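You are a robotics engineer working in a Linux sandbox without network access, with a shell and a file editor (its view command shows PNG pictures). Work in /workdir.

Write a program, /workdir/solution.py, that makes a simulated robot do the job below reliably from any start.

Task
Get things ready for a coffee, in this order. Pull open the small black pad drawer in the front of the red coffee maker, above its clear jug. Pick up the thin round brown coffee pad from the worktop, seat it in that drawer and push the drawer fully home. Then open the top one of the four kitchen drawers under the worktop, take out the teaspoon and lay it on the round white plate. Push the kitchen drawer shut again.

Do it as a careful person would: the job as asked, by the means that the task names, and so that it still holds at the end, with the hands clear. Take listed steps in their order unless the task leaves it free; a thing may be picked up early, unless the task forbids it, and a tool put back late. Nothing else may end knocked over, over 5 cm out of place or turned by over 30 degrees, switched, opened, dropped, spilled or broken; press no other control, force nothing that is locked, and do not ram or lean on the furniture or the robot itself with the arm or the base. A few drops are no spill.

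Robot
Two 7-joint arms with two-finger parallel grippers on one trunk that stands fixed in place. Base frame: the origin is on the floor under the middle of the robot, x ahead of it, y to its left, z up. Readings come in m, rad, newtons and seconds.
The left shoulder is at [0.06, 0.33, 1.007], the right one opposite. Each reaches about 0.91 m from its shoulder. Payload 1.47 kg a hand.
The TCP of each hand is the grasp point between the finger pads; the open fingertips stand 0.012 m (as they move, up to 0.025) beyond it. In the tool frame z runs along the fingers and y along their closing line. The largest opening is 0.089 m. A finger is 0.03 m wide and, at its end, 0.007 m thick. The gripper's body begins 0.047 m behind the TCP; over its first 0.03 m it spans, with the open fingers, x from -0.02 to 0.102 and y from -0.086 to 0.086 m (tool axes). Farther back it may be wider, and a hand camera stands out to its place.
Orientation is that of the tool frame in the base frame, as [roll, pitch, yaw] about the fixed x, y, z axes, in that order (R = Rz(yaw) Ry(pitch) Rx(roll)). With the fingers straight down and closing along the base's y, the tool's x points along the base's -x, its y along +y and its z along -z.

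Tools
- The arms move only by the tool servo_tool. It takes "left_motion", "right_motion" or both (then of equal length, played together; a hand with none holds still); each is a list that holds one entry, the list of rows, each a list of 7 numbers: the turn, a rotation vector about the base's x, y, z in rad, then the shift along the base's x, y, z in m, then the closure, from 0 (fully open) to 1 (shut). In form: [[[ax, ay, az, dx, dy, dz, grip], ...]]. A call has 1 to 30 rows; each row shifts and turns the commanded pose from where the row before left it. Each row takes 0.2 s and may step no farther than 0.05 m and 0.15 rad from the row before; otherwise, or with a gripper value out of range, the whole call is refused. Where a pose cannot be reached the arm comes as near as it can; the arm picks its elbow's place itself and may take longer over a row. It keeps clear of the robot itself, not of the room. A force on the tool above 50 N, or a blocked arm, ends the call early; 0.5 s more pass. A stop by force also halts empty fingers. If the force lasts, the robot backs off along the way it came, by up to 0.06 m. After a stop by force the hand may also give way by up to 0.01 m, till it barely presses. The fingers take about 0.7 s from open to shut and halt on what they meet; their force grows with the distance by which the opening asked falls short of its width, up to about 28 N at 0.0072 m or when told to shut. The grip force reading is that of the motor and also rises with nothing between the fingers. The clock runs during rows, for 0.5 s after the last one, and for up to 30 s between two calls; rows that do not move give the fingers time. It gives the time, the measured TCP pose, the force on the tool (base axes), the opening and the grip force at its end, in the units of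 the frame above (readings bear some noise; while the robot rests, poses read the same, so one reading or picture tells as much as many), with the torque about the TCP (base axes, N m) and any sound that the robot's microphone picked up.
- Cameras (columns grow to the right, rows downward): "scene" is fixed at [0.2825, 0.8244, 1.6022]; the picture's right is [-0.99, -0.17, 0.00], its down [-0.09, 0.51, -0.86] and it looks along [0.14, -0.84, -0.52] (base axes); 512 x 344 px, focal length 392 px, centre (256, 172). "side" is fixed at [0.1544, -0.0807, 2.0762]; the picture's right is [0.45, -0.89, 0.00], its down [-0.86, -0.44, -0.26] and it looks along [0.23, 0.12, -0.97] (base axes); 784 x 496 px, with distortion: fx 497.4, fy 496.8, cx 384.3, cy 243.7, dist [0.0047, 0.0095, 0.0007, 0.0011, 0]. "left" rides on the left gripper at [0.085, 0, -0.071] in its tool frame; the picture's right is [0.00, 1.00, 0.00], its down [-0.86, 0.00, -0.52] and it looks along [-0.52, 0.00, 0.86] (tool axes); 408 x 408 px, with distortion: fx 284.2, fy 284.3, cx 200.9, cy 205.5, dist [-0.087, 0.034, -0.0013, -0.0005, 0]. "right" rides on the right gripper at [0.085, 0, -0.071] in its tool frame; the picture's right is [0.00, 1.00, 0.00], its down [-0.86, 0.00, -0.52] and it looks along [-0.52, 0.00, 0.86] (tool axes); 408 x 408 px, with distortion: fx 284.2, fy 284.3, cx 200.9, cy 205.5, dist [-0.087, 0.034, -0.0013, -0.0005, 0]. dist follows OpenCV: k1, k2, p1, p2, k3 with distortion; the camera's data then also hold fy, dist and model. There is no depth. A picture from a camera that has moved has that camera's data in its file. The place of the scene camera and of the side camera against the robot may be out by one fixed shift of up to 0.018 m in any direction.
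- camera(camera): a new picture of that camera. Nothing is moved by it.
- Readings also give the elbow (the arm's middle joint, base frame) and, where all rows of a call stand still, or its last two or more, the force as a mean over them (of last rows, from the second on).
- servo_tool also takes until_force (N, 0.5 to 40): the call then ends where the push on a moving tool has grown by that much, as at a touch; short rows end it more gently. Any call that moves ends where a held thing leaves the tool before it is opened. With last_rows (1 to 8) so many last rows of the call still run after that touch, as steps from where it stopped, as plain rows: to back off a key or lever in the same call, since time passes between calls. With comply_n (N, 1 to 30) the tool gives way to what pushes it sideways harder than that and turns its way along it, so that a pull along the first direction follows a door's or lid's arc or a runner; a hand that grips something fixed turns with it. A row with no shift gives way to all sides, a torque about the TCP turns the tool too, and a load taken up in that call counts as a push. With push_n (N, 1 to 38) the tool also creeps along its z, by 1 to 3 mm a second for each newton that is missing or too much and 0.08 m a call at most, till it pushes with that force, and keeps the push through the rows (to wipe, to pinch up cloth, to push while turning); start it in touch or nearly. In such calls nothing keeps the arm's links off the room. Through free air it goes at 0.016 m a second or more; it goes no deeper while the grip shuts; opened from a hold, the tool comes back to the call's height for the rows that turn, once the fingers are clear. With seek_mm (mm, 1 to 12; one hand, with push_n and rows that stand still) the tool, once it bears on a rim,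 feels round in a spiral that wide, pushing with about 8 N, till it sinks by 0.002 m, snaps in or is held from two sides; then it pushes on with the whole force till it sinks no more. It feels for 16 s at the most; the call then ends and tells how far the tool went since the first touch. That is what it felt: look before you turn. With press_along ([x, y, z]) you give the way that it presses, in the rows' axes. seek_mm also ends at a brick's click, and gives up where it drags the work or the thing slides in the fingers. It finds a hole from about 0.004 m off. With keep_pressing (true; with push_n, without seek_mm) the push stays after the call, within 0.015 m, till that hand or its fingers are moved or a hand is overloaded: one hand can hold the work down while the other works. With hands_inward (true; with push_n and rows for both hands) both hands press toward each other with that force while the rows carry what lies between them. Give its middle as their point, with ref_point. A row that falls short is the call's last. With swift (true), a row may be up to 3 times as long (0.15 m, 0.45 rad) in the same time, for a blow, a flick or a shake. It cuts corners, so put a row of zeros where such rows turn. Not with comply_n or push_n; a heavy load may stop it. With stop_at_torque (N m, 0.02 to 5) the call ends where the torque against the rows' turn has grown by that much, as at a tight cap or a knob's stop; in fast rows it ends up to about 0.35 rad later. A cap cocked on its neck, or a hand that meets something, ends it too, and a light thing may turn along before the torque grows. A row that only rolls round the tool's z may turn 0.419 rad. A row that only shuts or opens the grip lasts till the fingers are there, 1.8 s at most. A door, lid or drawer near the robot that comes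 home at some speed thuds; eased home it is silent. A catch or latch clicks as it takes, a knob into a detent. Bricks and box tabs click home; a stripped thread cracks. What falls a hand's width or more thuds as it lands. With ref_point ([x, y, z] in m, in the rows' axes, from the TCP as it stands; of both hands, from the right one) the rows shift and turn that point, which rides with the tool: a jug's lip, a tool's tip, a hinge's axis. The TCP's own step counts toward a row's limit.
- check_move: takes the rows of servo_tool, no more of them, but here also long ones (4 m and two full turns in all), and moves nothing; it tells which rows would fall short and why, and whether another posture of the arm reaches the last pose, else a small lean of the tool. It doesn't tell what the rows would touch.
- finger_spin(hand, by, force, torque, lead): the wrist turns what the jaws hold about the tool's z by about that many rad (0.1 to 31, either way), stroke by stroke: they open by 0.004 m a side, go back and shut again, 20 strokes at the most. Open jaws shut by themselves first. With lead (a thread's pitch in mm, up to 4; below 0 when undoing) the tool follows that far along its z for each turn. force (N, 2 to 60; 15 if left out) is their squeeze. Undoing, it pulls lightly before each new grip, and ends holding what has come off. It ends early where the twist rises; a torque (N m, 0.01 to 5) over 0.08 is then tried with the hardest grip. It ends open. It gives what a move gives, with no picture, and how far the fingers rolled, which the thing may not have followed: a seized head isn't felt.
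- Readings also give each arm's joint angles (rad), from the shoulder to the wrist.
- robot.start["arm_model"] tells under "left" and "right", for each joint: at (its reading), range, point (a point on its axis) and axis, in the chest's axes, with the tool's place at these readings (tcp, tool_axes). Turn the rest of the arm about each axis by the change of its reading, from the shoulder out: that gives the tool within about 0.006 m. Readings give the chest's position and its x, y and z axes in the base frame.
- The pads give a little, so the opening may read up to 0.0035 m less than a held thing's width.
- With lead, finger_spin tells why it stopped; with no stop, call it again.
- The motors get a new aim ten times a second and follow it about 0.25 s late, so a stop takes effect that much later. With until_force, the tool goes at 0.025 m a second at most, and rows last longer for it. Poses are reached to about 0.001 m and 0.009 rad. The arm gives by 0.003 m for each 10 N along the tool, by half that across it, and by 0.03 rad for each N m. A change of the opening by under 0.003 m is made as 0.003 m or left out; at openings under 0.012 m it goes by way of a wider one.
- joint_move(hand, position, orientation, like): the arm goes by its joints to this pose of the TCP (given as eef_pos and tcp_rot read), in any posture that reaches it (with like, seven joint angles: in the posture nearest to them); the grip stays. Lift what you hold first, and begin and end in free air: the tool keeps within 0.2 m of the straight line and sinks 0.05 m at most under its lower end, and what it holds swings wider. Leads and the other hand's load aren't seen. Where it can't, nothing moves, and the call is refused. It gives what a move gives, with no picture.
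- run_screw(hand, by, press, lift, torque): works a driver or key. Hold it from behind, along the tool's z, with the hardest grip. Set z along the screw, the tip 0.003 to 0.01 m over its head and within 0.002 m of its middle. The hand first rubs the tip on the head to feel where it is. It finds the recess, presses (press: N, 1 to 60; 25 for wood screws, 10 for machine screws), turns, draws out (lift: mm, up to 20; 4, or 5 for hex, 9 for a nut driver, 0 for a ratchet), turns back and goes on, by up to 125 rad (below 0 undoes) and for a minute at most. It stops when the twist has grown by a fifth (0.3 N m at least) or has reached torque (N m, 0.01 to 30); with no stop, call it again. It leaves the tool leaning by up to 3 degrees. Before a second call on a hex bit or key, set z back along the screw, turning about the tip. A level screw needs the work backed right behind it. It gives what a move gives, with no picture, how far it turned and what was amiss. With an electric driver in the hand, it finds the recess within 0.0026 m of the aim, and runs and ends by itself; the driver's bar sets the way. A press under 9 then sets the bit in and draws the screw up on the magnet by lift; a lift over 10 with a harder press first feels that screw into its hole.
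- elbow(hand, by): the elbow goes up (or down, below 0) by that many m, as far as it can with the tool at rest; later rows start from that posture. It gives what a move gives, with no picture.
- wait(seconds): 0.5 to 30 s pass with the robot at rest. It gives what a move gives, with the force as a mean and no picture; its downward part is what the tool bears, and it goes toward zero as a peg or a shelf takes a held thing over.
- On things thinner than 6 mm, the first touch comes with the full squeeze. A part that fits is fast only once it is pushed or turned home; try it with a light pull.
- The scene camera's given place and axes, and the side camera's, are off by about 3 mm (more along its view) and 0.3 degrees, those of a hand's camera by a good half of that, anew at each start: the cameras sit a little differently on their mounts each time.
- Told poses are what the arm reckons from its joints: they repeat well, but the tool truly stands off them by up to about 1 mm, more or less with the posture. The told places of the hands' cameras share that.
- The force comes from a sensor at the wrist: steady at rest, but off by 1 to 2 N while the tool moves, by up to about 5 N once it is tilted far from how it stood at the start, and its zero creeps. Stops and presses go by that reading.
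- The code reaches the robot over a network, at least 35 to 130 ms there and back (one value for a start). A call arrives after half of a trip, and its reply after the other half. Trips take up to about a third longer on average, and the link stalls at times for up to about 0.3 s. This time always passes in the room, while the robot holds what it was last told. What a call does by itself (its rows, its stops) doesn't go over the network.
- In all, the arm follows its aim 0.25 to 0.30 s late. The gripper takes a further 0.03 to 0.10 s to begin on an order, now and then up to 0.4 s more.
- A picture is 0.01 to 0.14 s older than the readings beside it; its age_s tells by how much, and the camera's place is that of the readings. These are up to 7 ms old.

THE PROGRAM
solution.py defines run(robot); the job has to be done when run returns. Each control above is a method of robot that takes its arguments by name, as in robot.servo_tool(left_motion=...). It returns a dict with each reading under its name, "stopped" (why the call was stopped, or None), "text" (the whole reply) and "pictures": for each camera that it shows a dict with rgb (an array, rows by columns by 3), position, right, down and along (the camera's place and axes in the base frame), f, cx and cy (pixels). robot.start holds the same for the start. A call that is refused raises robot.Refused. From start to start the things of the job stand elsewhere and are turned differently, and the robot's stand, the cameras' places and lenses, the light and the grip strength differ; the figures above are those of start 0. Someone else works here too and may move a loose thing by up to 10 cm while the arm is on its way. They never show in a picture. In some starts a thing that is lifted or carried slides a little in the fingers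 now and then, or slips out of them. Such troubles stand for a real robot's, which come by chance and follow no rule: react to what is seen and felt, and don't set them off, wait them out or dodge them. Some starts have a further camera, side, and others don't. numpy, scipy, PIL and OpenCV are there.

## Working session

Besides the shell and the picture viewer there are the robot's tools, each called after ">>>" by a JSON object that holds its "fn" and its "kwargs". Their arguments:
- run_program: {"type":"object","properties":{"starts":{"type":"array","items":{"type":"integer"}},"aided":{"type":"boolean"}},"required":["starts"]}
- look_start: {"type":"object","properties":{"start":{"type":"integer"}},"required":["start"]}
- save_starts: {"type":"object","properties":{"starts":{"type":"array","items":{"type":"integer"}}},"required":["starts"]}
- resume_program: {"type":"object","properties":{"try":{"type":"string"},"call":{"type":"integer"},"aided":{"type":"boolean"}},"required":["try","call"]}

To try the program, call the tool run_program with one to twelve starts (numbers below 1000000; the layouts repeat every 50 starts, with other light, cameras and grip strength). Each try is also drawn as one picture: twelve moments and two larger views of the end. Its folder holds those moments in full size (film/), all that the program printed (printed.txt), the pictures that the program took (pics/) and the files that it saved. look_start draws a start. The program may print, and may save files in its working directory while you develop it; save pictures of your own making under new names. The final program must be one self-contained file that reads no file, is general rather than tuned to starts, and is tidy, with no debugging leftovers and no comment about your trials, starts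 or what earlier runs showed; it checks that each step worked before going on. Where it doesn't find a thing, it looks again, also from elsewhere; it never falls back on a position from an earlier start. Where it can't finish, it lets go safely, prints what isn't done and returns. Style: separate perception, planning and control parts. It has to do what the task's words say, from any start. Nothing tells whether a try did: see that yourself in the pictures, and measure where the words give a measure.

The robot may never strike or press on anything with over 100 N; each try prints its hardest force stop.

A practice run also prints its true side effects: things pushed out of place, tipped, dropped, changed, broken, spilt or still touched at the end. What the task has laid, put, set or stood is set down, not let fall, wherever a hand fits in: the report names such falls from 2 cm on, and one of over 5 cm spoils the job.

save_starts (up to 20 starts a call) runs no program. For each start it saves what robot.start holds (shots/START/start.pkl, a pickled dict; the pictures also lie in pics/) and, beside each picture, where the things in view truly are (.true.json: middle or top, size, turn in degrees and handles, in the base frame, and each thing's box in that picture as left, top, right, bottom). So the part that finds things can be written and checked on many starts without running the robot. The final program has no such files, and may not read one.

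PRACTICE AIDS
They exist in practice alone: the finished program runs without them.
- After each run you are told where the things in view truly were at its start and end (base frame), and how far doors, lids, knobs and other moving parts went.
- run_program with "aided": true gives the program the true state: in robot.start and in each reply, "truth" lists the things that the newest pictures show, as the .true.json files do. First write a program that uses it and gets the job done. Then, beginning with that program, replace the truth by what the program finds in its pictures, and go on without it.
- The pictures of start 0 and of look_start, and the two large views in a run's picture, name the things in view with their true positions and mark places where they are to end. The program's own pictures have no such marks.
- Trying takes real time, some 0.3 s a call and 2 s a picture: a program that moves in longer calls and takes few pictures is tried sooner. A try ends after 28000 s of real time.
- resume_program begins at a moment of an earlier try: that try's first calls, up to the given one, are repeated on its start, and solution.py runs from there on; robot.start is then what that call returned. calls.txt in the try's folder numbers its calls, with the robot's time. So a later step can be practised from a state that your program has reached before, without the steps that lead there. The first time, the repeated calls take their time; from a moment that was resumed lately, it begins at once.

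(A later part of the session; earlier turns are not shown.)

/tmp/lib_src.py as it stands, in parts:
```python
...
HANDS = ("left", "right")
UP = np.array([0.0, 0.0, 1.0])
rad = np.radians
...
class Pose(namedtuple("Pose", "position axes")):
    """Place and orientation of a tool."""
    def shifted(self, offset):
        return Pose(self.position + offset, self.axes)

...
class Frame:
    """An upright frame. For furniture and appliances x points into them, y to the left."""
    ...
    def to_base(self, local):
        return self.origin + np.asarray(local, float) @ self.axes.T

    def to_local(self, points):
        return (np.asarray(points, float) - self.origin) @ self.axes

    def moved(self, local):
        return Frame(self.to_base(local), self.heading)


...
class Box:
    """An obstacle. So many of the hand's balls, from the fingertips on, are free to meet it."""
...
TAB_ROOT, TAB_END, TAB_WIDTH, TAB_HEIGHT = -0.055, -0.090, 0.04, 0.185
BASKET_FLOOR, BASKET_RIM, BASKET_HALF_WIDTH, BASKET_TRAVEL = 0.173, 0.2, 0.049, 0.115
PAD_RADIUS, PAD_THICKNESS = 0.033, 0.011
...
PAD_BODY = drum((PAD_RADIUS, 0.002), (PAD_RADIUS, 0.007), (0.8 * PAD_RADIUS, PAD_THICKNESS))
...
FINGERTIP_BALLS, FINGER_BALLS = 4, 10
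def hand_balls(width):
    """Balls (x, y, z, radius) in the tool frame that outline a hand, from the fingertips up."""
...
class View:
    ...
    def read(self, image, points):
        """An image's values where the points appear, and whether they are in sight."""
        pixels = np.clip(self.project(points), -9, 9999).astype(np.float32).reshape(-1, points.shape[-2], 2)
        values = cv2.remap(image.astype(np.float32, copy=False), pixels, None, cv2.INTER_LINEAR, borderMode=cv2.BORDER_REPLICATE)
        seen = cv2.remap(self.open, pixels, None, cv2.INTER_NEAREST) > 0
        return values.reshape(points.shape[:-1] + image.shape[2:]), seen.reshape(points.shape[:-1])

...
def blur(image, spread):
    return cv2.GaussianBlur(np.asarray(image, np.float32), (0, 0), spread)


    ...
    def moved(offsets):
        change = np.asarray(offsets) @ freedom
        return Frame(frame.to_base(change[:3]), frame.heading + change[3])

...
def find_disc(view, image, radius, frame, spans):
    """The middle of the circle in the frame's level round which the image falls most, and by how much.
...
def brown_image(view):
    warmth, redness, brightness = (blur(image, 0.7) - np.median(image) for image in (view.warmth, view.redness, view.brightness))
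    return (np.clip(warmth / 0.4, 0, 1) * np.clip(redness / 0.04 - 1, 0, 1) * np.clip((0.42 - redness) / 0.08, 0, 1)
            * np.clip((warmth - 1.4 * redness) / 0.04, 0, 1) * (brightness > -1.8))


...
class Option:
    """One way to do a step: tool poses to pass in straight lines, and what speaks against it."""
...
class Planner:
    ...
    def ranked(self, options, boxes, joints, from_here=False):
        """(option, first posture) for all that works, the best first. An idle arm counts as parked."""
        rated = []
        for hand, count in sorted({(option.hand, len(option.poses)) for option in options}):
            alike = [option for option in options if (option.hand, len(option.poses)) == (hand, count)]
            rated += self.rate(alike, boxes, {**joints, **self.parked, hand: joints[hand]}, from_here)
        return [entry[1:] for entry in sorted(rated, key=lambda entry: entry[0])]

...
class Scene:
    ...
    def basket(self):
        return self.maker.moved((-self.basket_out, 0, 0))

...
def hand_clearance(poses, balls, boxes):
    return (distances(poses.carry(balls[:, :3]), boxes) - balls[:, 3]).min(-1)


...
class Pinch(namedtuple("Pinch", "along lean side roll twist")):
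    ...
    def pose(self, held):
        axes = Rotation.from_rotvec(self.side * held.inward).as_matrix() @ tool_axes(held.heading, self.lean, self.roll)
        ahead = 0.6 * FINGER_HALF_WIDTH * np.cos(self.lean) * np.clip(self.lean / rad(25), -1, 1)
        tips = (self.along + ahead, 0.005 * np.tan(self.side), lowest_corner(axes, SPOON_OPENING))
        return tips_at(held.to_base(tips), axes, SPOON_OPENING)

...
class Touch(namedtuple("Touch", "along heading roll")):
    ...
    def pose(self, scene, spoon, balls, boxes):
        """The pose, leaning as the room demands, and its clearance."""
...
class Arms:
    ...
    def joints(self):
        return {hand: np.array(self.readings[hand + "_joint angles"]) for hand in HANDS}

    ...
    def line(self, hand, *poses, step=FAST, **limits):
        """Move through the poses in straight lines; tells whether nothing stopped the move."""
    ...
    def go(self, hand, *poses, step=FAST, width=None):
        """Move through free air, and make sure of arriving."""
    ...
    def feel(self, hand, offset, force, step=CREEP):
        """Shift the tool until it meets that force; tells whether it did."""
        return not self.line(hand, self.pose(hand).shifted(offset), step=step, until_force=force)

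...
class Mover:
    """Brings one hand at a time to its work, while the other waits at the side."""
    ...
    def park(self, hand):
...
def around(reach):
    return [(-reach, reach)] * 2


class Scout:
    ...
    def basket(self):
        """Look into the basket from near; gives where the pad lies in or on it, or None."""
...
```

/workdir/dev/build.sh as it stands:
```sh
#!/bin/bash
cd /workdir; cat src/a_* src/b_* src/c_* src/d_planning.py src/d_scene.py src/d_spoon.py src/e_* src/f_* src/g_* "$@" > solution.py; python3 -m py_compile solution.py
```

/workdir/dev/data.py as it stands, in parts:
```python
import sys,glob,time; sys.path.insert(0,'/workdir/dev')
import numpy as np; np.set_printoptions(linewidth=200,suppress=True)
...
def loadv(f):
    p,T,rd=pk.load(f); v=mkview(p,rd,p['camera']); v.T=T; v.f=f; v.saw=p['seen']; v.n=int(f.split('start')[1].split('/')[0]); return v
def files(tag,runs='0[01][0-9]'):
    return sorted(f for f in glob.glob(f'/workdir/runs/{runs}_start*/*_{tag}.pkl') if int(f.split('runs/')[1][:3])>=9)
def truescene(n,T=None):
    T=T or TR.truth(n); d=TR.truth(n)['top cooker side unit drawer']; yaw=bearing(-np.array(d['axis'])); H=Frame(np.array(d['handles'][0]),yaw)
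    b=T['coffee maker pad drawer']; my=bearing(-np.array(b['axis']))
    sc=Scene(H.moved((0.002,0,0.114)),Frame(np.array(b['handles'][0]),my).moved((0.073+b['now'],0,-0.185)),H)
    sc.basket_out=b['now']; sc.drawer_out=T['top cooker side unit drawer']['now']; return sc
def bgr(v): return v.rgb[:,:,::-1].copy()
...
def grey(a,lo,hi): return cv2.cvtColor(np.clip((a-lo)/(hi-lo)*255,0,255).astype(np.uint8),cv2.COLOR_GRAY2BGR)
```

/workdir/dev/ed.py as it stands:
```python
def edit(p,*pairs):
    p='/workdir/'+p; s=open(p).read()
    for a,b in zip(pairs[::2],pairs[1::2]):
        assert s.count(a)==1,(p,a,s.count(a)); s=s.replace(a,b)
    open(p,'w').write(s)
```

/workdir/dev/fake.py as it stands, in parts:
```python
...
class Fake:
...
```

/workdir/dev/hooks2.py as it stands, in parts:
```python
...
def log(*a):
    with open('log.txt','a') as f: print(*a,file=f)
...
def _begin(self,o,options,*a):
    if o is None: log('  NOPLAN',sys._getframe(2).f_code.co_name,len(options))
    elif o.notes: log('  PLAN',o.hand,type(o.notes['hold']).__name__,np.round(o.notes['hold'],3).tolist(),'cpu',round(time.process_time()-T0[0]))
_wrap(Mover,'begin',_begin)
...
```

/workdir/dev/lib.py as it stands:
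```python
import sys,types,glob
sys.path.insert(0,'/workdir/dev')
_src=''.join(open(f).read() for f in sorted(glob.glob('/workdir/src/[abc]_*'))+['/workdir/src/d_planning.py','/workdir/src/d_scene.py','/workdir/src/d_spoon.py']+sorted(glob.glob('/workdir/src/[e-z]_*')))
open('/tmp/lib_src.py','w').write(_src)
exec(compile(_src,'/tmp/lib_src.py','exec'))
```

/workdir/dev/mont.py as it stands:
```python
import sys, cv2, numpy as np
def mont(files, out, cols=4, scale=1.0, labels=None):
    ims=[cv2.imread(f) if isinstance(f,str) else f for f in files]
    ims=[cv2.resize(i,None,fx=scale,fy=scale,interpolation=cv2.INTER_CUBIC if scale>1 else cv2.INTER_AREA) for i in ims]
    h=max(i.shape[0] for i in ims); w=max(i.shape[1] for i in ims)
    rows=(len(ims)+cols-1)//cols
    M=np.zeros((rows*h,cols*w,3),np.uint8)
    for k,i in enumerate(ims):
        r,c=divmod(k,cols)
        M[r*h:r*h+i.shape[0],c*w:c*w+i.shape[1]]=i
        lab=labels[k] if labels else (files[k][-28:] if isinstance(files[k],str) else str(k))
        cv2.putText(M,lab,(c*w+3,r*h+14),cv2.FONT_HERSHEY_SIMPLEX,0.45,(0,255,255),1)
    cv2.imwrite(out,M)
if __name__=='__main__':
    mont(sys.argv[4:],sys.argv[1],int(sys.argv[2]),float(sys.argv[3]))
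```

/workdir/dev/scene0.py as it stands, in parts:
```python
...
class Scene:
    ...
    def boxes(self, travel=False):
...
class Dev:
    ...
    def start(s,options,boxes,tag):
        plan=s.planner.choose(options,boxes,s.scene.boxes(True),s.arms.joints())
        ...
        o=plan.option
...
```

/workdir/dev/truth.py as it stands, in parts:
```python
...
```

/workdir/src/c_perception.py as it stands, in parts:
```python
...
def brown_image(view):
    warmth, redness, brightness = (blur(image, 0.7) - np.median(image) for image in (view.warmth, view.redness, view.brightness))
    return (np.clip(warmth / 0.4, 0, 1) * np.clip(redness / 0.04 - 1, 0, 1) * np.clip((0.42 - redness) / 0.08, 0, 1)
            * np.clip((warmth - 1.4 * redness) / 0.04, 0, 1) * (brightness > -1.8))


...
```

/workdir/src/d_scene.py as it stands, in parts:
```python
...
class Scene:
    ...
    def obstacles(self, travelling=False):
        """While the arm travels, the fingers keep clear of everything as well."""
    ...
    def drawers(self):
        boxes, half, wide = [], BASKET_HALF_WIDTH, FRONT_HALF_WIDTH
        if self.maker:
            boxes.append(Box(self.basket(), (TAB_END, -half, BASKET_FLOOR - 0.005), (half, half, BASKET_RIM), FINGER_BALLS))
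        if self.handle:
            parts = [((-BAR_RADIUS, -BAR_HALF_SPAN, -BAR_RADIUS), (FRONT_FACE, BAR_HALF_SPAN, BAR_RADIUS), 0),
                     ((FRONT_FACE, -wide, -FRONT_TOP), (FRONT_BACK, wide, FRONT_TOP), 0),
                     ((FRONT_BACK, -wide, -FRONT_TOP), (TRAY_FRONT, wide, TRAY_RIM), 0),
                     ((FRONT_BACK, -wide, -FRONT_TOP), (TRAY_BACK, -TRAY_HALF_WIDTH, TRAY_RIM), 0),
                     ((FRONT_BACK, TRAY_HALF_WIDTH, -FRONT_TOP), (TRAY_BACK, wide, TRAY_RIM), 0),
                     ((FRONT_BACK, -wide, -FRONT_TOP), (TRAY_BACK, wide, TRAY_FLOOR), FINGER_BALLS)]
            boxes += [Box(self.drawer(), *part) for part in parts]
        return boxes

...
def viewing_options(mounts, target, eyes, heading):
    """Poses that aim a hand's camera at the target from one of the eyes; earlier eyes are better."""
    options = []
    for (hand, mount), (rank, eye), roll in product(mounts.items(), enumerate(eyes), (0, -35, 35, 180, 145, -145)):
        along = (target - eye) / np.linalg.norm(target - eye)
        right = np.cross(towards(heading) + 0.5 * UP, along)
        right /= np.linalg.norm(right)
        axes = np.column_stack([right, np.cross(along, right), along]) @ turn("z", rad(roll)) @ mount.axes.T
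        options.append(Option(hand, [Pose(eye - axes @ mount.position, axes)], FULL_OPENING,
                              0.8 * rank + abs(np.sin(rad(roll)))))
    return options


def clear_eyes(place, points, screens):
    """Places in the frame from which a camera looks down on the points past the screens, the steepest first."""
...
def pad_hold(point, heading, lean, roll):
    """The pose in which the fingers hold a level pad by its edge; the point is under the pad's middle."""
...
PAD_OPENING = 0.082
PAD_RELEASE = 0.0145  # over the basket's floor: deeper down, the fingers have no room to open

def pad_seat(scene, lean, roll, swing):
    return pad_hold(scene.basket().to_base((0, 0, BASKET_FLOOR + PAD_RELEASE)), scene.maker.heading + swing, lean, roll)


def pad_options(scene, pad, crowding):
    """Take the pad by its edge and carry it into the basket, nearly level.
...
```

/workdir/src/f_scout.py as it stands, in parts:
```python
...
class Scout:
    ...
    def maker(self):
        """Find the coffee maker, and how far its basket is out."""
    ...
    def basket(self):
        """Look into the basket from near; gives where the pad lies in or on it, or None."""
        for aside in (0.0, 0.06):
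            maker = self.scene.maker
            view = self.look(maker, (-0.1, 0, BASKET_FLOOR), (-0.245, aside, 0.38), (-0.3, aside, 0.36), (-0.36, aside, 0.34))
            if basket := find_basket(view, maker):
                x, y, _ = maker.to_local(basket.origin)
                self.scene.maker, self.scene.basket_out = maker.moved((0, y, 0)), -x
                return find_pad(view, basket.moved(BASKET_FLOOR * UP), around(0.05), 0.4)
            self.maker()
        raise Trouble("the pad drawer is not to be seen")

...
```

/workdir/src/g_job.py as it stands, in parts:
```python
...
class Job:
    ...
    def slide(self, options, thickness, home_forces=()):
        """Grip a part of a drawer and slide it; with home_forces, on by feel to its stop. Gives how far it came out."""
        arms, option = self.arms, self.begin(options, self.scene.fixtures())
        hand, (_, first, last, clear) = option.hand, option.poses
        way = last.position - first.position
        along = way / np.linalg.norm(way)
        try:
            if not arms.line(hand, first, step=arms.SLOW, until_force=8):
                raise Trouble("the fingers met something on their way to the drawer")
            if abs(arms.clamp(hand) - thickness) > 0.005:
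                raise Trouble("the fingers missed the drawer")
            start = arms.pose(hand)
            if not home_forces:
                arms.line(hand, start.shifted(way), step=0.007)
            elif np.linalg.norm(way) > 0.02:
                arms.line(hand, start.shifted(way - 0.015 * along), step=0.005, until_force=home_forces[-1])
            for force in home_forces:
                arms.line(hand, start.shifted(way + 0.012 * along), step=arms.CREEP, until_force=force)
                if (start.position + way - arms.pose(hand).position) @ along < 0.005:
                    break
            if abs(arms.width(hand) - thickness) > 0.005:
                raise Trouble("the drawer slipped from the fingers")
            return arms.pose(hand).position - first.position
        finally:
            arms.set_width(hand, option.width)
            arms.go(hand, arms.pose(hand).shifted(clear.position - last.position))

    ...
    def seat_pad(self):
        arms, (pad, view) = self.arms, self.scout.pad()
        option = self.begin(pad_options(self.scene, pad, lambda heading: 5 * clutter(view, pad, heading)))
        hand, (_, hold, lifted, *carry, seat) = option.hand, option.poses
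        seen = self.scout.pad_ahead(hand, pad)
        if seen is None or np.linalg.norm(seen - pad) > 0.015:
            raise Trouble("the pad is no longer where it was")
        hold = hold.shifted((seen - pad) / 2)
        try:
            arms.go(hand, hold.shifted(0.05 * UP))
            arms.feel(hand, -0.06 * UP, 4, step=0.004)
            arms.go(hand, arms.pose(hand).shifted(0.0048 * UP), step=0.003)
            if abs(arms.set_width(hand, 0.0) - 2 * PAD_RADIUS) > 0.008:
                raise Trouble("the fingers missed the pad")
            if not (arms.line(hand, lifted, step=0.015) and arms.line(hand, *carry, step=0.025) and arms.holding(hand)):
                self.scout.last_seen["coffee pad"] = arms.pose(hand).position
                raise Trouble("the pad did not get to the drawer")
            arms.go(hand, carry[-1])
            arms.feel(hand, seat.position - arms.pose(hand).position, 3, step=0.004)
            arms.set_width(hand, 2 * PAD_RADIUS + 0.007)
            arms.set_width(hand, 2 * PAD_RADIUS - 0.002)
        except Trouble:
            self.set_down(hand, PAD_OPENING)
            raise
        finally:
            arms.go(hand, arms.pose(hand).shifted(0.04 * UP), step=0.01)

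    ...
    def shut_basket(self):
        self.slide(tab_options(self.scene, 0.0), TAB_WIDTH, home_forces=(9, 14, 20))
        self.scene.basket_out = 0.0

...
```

```bash
cd /workdir && cat > dev/t.py <<'E'
from data import *
res={0:[],1:[]}; ims=[]
for f in files('basket')+files('seated'):
    v=loadv(f); sc=truescene(v.n,v.T); B=sc.basket().moved(BASKET_FLOOR*UP)
    full=np.linalg.norm(B.to_local(v.T['coffee pad']['centre']))<0.02
    im=brown_image(v); m,s=find_disc(v,im,PAD_RADIUS,B.moved((0,0,.0055)),around(0.05))
    fill=v.read(im,Frame(m,0).to_base(0.7*PAD_BODY*(1,1,0)))[0].mean()
    res[int(full)].append((round(float(s),2),round(float(fill),2)))
    if not full and s>0.3: ims+=[bgr(v),grey(im,0,1)]; print(f)
print(sorted(res[0])[-8:]); print(sorted(res[1])[:8])
mont(ims,'/workdir/view/m1.png',4,0.8)
E
python3 dev/t.py
```

```text
/workdir/runs/009_start22/08_basket.pkl
/workdir/runs/009_start32/08_basket.pkl
/workdir/runs/009_start8/08_basket.pkl
/workdir/runs/012_start22/08_basket.pkl
/workdir/runs/012_start7/08_basket.pkl
/workdir/runs/015_start10/08_basket.pkl
/workdir/runs/015_start22/08_basket.pkl
/workdir/runs/018_start22/07_basket.pkl
/workdir/runs/018_start5/07_basket.pkl
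[(0.31, 0.63), (0.32, 0.29), (0.37, 0.69), (0.46, 0.81), (0.52, 0.62), (0.57, 0.67), (0.59, 0.63), (0.61, 0.67)]
[(0.8, 0.99), (0.81, 1.0), (0.81, 1.0), (0.85, 0.99), (0.85, 0.99), (0.85, 1.0), (0.85, 1.0), (0.86, 0.96)]
```

View /workdir/view/m1.png

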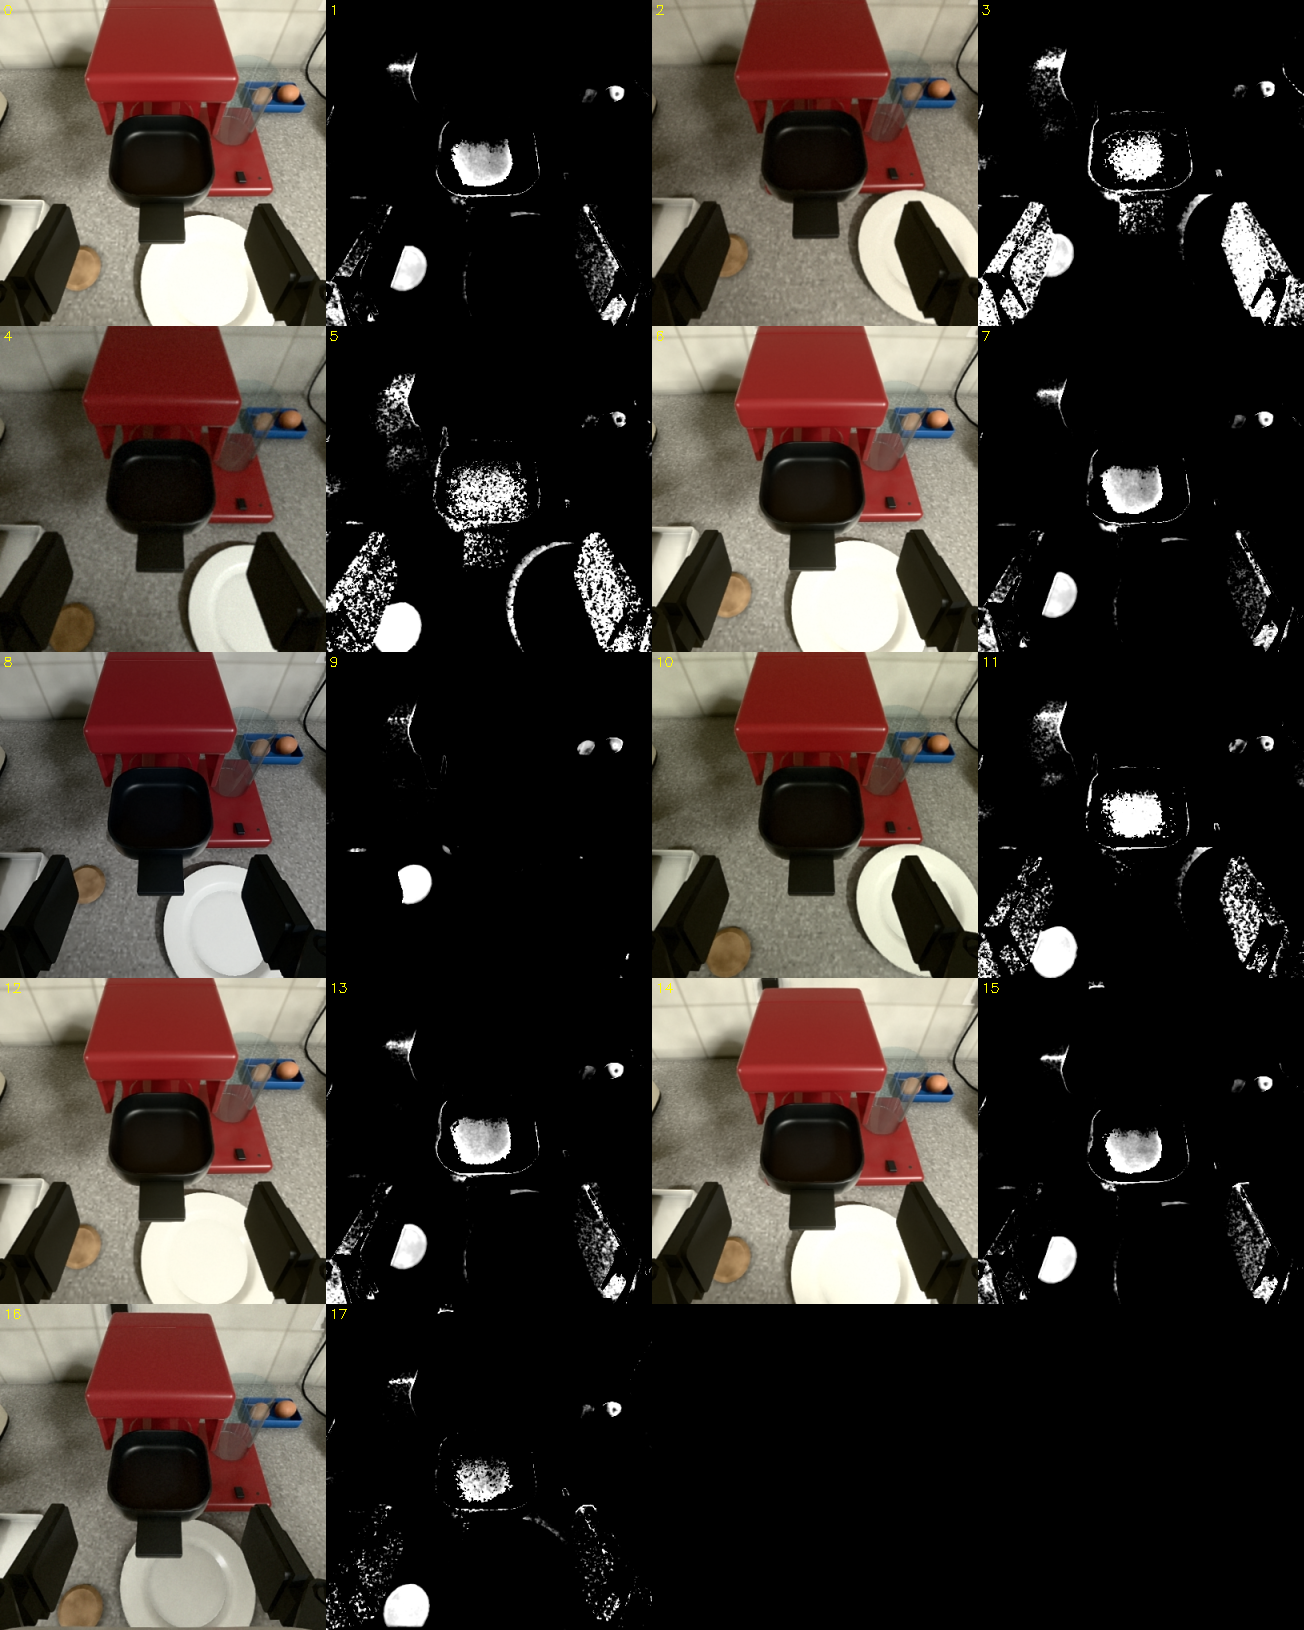

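```bash
cd /workdir && cat > dev/t.py <<'E'
from data import *
res={0:[],1:[],2:[]}
for f in files('basket')+files('seated')+files('pad')+files('padlook')+files('padnear')+files('padahead'):
    v=loadv(f); sc=truescene(v.n,v.T); B=sc.basket().moved(BASKET_FLOOR*UP); P=np.array(v.T['coffee pad']['centre'])
    b=blur(v.brightness,0.7)-np.median(v.brightness); k=2
    if 'pad' not in f[-13:]:
        k=int(np.linalg.norm(B.to_local(P))<0.02)
        if not k: P=B.origin
    x=v.read(b,Frame(P,0).to_base(0.8*PAD_BODY*(1,1,0)))[0]
    res[k].append(np.percentile(x,[10,50,90]))
for k in res: print(k,np.round(np.min(res[k],0),2),np.round(np.max(res[k],0),2))
E
python3 dev/t.py
```

```text
0 [-2.36 -2.   -1.85] [-1.77 -1.58 -1.46]
1 [-1.19 -0.29  0.  ] [-0.12  0.16  0.29]
2 [-0.95 -0.57 -0.44] [0.01 0.14 0.19]
```

```bash
cd /workdir && python3 - <<'E'
import sys; sys.path.insert(0,'/workdir/dev')
from ed import edit
edit('src/c_perception.py','(brightness > -1.8)','(brightness > -1.25)')
edit('src/f_scout.py','around(0.05), 0.4)','around(0.05), 0.5)')
edit('src/d_scene.py','''    options = []
    clear = scene.basket().to_local(pad)
    clear = scene.basket().to_base((min(clear[0], -0.02), clear[1], BASKET_RIM + 0.025)) - pad
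    for hand, roll, lean, tip, swing in product(HANDS, rad([0, 180]), rad([25, 35, 45, 55]), rad([0, 12]),
                                                rad([-75, -50, -25, 0, 25, 50, 75])):
        hold, seat = pad_hold(pad, scene.kitchen.heading + swing, lean - tip, roll), pad_seat(scene, lean, roll, 0.0)
        poses = [hold.shifted(0.08 * UP), hold, hold.shifted(0.08 * UP), Pose(hold.position + clear, seat.axes),
                 seat.shifted(0.032 * UP), seat]
        options.append(Option(hand, poses, PAD_OPENING, 2 * tip + lean + 0.5 * abs(swing) + crowding(scene.kitchen.heading + swing),
                              dict(hold=(scene.kitchen.heading + swing, lean - tip, roll), seat=(lean, roll, 0.0))))
    return options
''','''    basket, options = scene.basket(), []
    x, y, _ = basket.to_local(pad)
    corner = np.array((min(x, -0.03), np.copysign(max(abs(y), 0.16), y), 0) if abs(y) > 0.06 else (min(x, -0.16), y, 0))
    for heading in basket.heading + rad([-75, -50, -25, 0, 25, 50, 75]):
        penalty = 0.5 * abs(heading - basket.heading) + crowding(heading)
        for hand, roll, lean, tip in product(HANDS, rad([0, 180]), rad([25, 35, 45, 55]), rad([0, 12])):
            hold = pad_hold(pad, heading, lean - tip, roll)
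            low = pad_hold(basket.to_base(corner + 0.06 * UP), heading, lean - tip, roll)
            high, over, seat = (pad_hold(basket.to_base(point), basket.heading, lean, roll) for point in (
                corner + (BASKET_RIM + 0.025) * UP, (BASKET_RIM + 0.02) * UP, (BASKET_FLOOR + PAD_RELEASE) * UP))
            lifted = hold.shifted(0.045 * UP)
            options.append(Option(hand, [lifted, hold, lifted, low, high, over, seat], PAD_OPENING, penalty + 2 * tip + lean))
    return options
''','''def pad_seat(scene, lean, roll, swing):
    return pad_hold(scene.basket().to_base((0, 0, BASKET_FLOOR + PAD_RELEASE)), scene.maker.heading + swing, lean, roll)


''','')
E
cat > dev/t.py <<'E'
from data import *
from fake import Fake
import lib
rng=np.random.default_rng(1)
for n in (23,0,8,1,3,32):
    sc=truescene(n); sc.basket_out=0.11; H=sc.handle; sc.handle=None
    M=Mover(Fake(n,lib.__dict__),sc); M.park('left'); M.park('right'); P=M.planner
    out=[]
    for xy in ((0.155,-0.066),(0.22,-0.06),(0.04,-0.07),(0.28,-0.05),(0.15,-0.13),(0.10,-0.19),(0.17,-0.19)):
        pad=H.to_base((*xy,0.114)); r=P.ranked(pad_options(sc,pad,lambda h:0),sc.obstacles(),M.arms.joints())
        out.append((len(r),round(r[0][0].penalty,2) if r else None))
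    print(n,out,flush=True)
E
time python3 dev/t.py
```

```text
23 [(30, np.float64(1.38)), (13, np.float64(1.6)), (152, np.float64(0.96)), (0, None), (0, None), (47, np.float64(1.38)), (0, None)]
0 [(281, np.float64(0.61)), (102, np.float64(0.83)), (751, np.float64(0.44)), (101, np.float64(0.83)), (0, None), (60, np.float64(0.79)), (0, None)]
8 [(408, np.float64(0.44)), (114, np.float64(0.65)), (880, np.float64(0.44)), (143, np.float64(0.44)), (0, None), (60, np.float64(0.79)), (0, None)]
1 [(208, np.float64(0.87)), (86, np.float64(1.05)), (341, np.float64(0.65)), (63, np.float64(0.87)), (0, None), (6, np.float64(1.6)), (0, None)]
3 [(30, np.float64(1.38)), (9, np.float64(1.6)), (84, np.float64(0.96)), (0, None), (0, None), (19, np.float64(0.96)), (0, None)]
32 [(210, np.float64(0.87)), (84, np.float64(1.05)), (255, np.float64(0.87)), (74, np.float64(0.87)), (0, None), (0, None), (0, None)]
real	2m6.148s
user	2m1.995s
sys	0m4.032s
```

```bash
cd /workdir && cat > dev/t.py <<'E'
from data import *
n=0; sc=truescene(n); sc.basket_out=0.11; H=sc.handle; sc.handle=None
balls=hand_balls(PAD_OPENING)
for xy in ((0.15,-0.13),(0.17,-0.19)):
  pad=H.to_base((*xy,0.114)); print(xy)
  for roll in (0,180):
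    for lean in (13,25,35,45,55,65):
        row=[]
        for sw in (-90,-75,-50,-25,0):
            p=pad_hold(pad,rad(sw),rad(lean),rad(roll))
            fr=[min(hand_clearance(p.shifted(z*UP),balls,[b]) for z in (0,0.02,0.045)) for b in sc.obstacles()]
            row.append('%4d b%-2d'%(1000*min(fr),np.argmin(fr)))
        print(roll,lean,*row)
E
python3 dev/t.py
```

```text
(0.15, -0.13)
0 13  -18 b10  -18 b10  -18 b10  -26 b10  -33 b10
0 25   -4 b10   -7 b10   -9 b10  -17 b10  -33 b10
0 35  -12 b1   -12 b1   -12 b1   -12 b1   -15 b10
0 45  -34 b1   -34 b1   -34 b1   -34 b1   -34 b1 
0 55  -34 b1   -34 b1   -34 b1   -34 b1   -33 b1 
0 65  -45 b9   -45 b9   -45 b9   -45 b9   -45 b9 
180 13  -22 b10  -22 b10  -22 b10  -28 b5   -33 b10
180 25  -31 b10  -31 b10  -31 b10  -26 b10  -33 b10
180 35  -23 b10  -23 b10  -23 b10  -16 b10  -18 b10
180 45   -6 b10   -6 b10   -6 b10   -5 b10   -4 b10
180 55   -8 b8    -7 b1    -7 b1    -7 b1    -7 b1 
180 65  -21 b1   -21 b1   -21 b1   -21 b1   -21 b1 
(0.17, -0.19)
0 13  -50 b10  -51 b10  -55 b10  -55 b10  -55 b10
0 25  -40 b5   -36 b10  -40 b10  -46 b10  -46 b10
0 35  -29 b5   -23 b5   -31 b10  -28 b10  -31 b10
0 45  -34 b1   -34 b1   -34 b1   -34 b1   -34 b1 
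0 55  -34 b1   -34 b1   -34 b1   -34 b1   -34 b1 
0 65  -45 b9   -45 b9   -45 b9   -45 b9   -45 b9 
180 13  -50 b10  -51 b10  -55 b10  -55 b10  -55 b10
180 25  -40 b5   -39 b10  -39 b10  -46 b10  -46 b10
180 35  -29 b5   -23 b10  -33 b10  -31 b10  -33 b10
180 45  -29 b5   -23 b10  -23 b10  -23 b10  -23 b10
180 55  -29 b5   -22 b10  -22 b10  -22 b10  -22 b10
180 65  -24 b5   -21 b1   -27 b10  -28 b10  -28 b10
```

```bash
cd /workdir && python3 - <<'E'
import sys; sys.path.insert(0,'/workdir/dev')
from ed import edit
edit('src/g_job.py','''                arms.line(hand, start.shifted(way - 0.015 * along), step=0.005, until_force=home_forces[-1])
            for force in home_forces:
                arms.line(hand, start.shifted(way + 0.012 * along), step=arms.CREEP, until_force=force)
                if (start.position + way - arms.pose(hand).position) @ along < 0.005:
                    break
''','''                arms.line(hand, start.shifted(way - 0.012 * along), step=0.005, until_force=home_forces[-1])
            for force in home_forces:
                felt = not arms.line(hand, start.shifted(way + 0.012 * along), step=0.001, until_force=force)
                if (start.position + way - arms.pose(hand).position) @ along < 0.006:
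                    arms.line(hand, arms.pose(hand).shifted(0.003 * felt * along), step=0.001)
                    break
''','home_forces=(9, 14, 20)','home_forces=(4, 8, 16)',
'''            arms.go(hand, hold.shifted(0.05 * UP))
            arms.feel(hand, -0.06 * UP, 4, step=0.004)''','''            arms.go(hand, hold.shifted(0.035 * UP))
            arms.feel(hand, -0.045 * UP, 4, step=0.004)''')
edit('src/d_scene.py','''            boxes.append(Box(self.basket(), (TAB_END, -half, BASKET_FLOOR - 0.005), (half, half, BASKET_RIM), FINGER_BALLS))
''','''            boxes += [Box(self.basket(), (-half, -half, BASKET_FLOOR - 0.005), (half, half, BASKET_RIM), FINGER_BALLS),
                      Box(self.basket(), (TAB_END, -TAB_WIDTH / 2, TAB_HEIGHT - 0.006), (0, TAB_WIDTH / 2, TAB_HEIGHT + 0.006), FINGER_BALLS)]
''')
edit('dev/hooks2.py',"""    elif o.notes: log(""","""    elif o.width==PAD_OPENING: log('  PLAN',o.hand,'pad',round(o.penalty,2))
    elif o.notes: log(""")
E
dev/build.sh dev/hooks2.py
```

```text
(no output)
```

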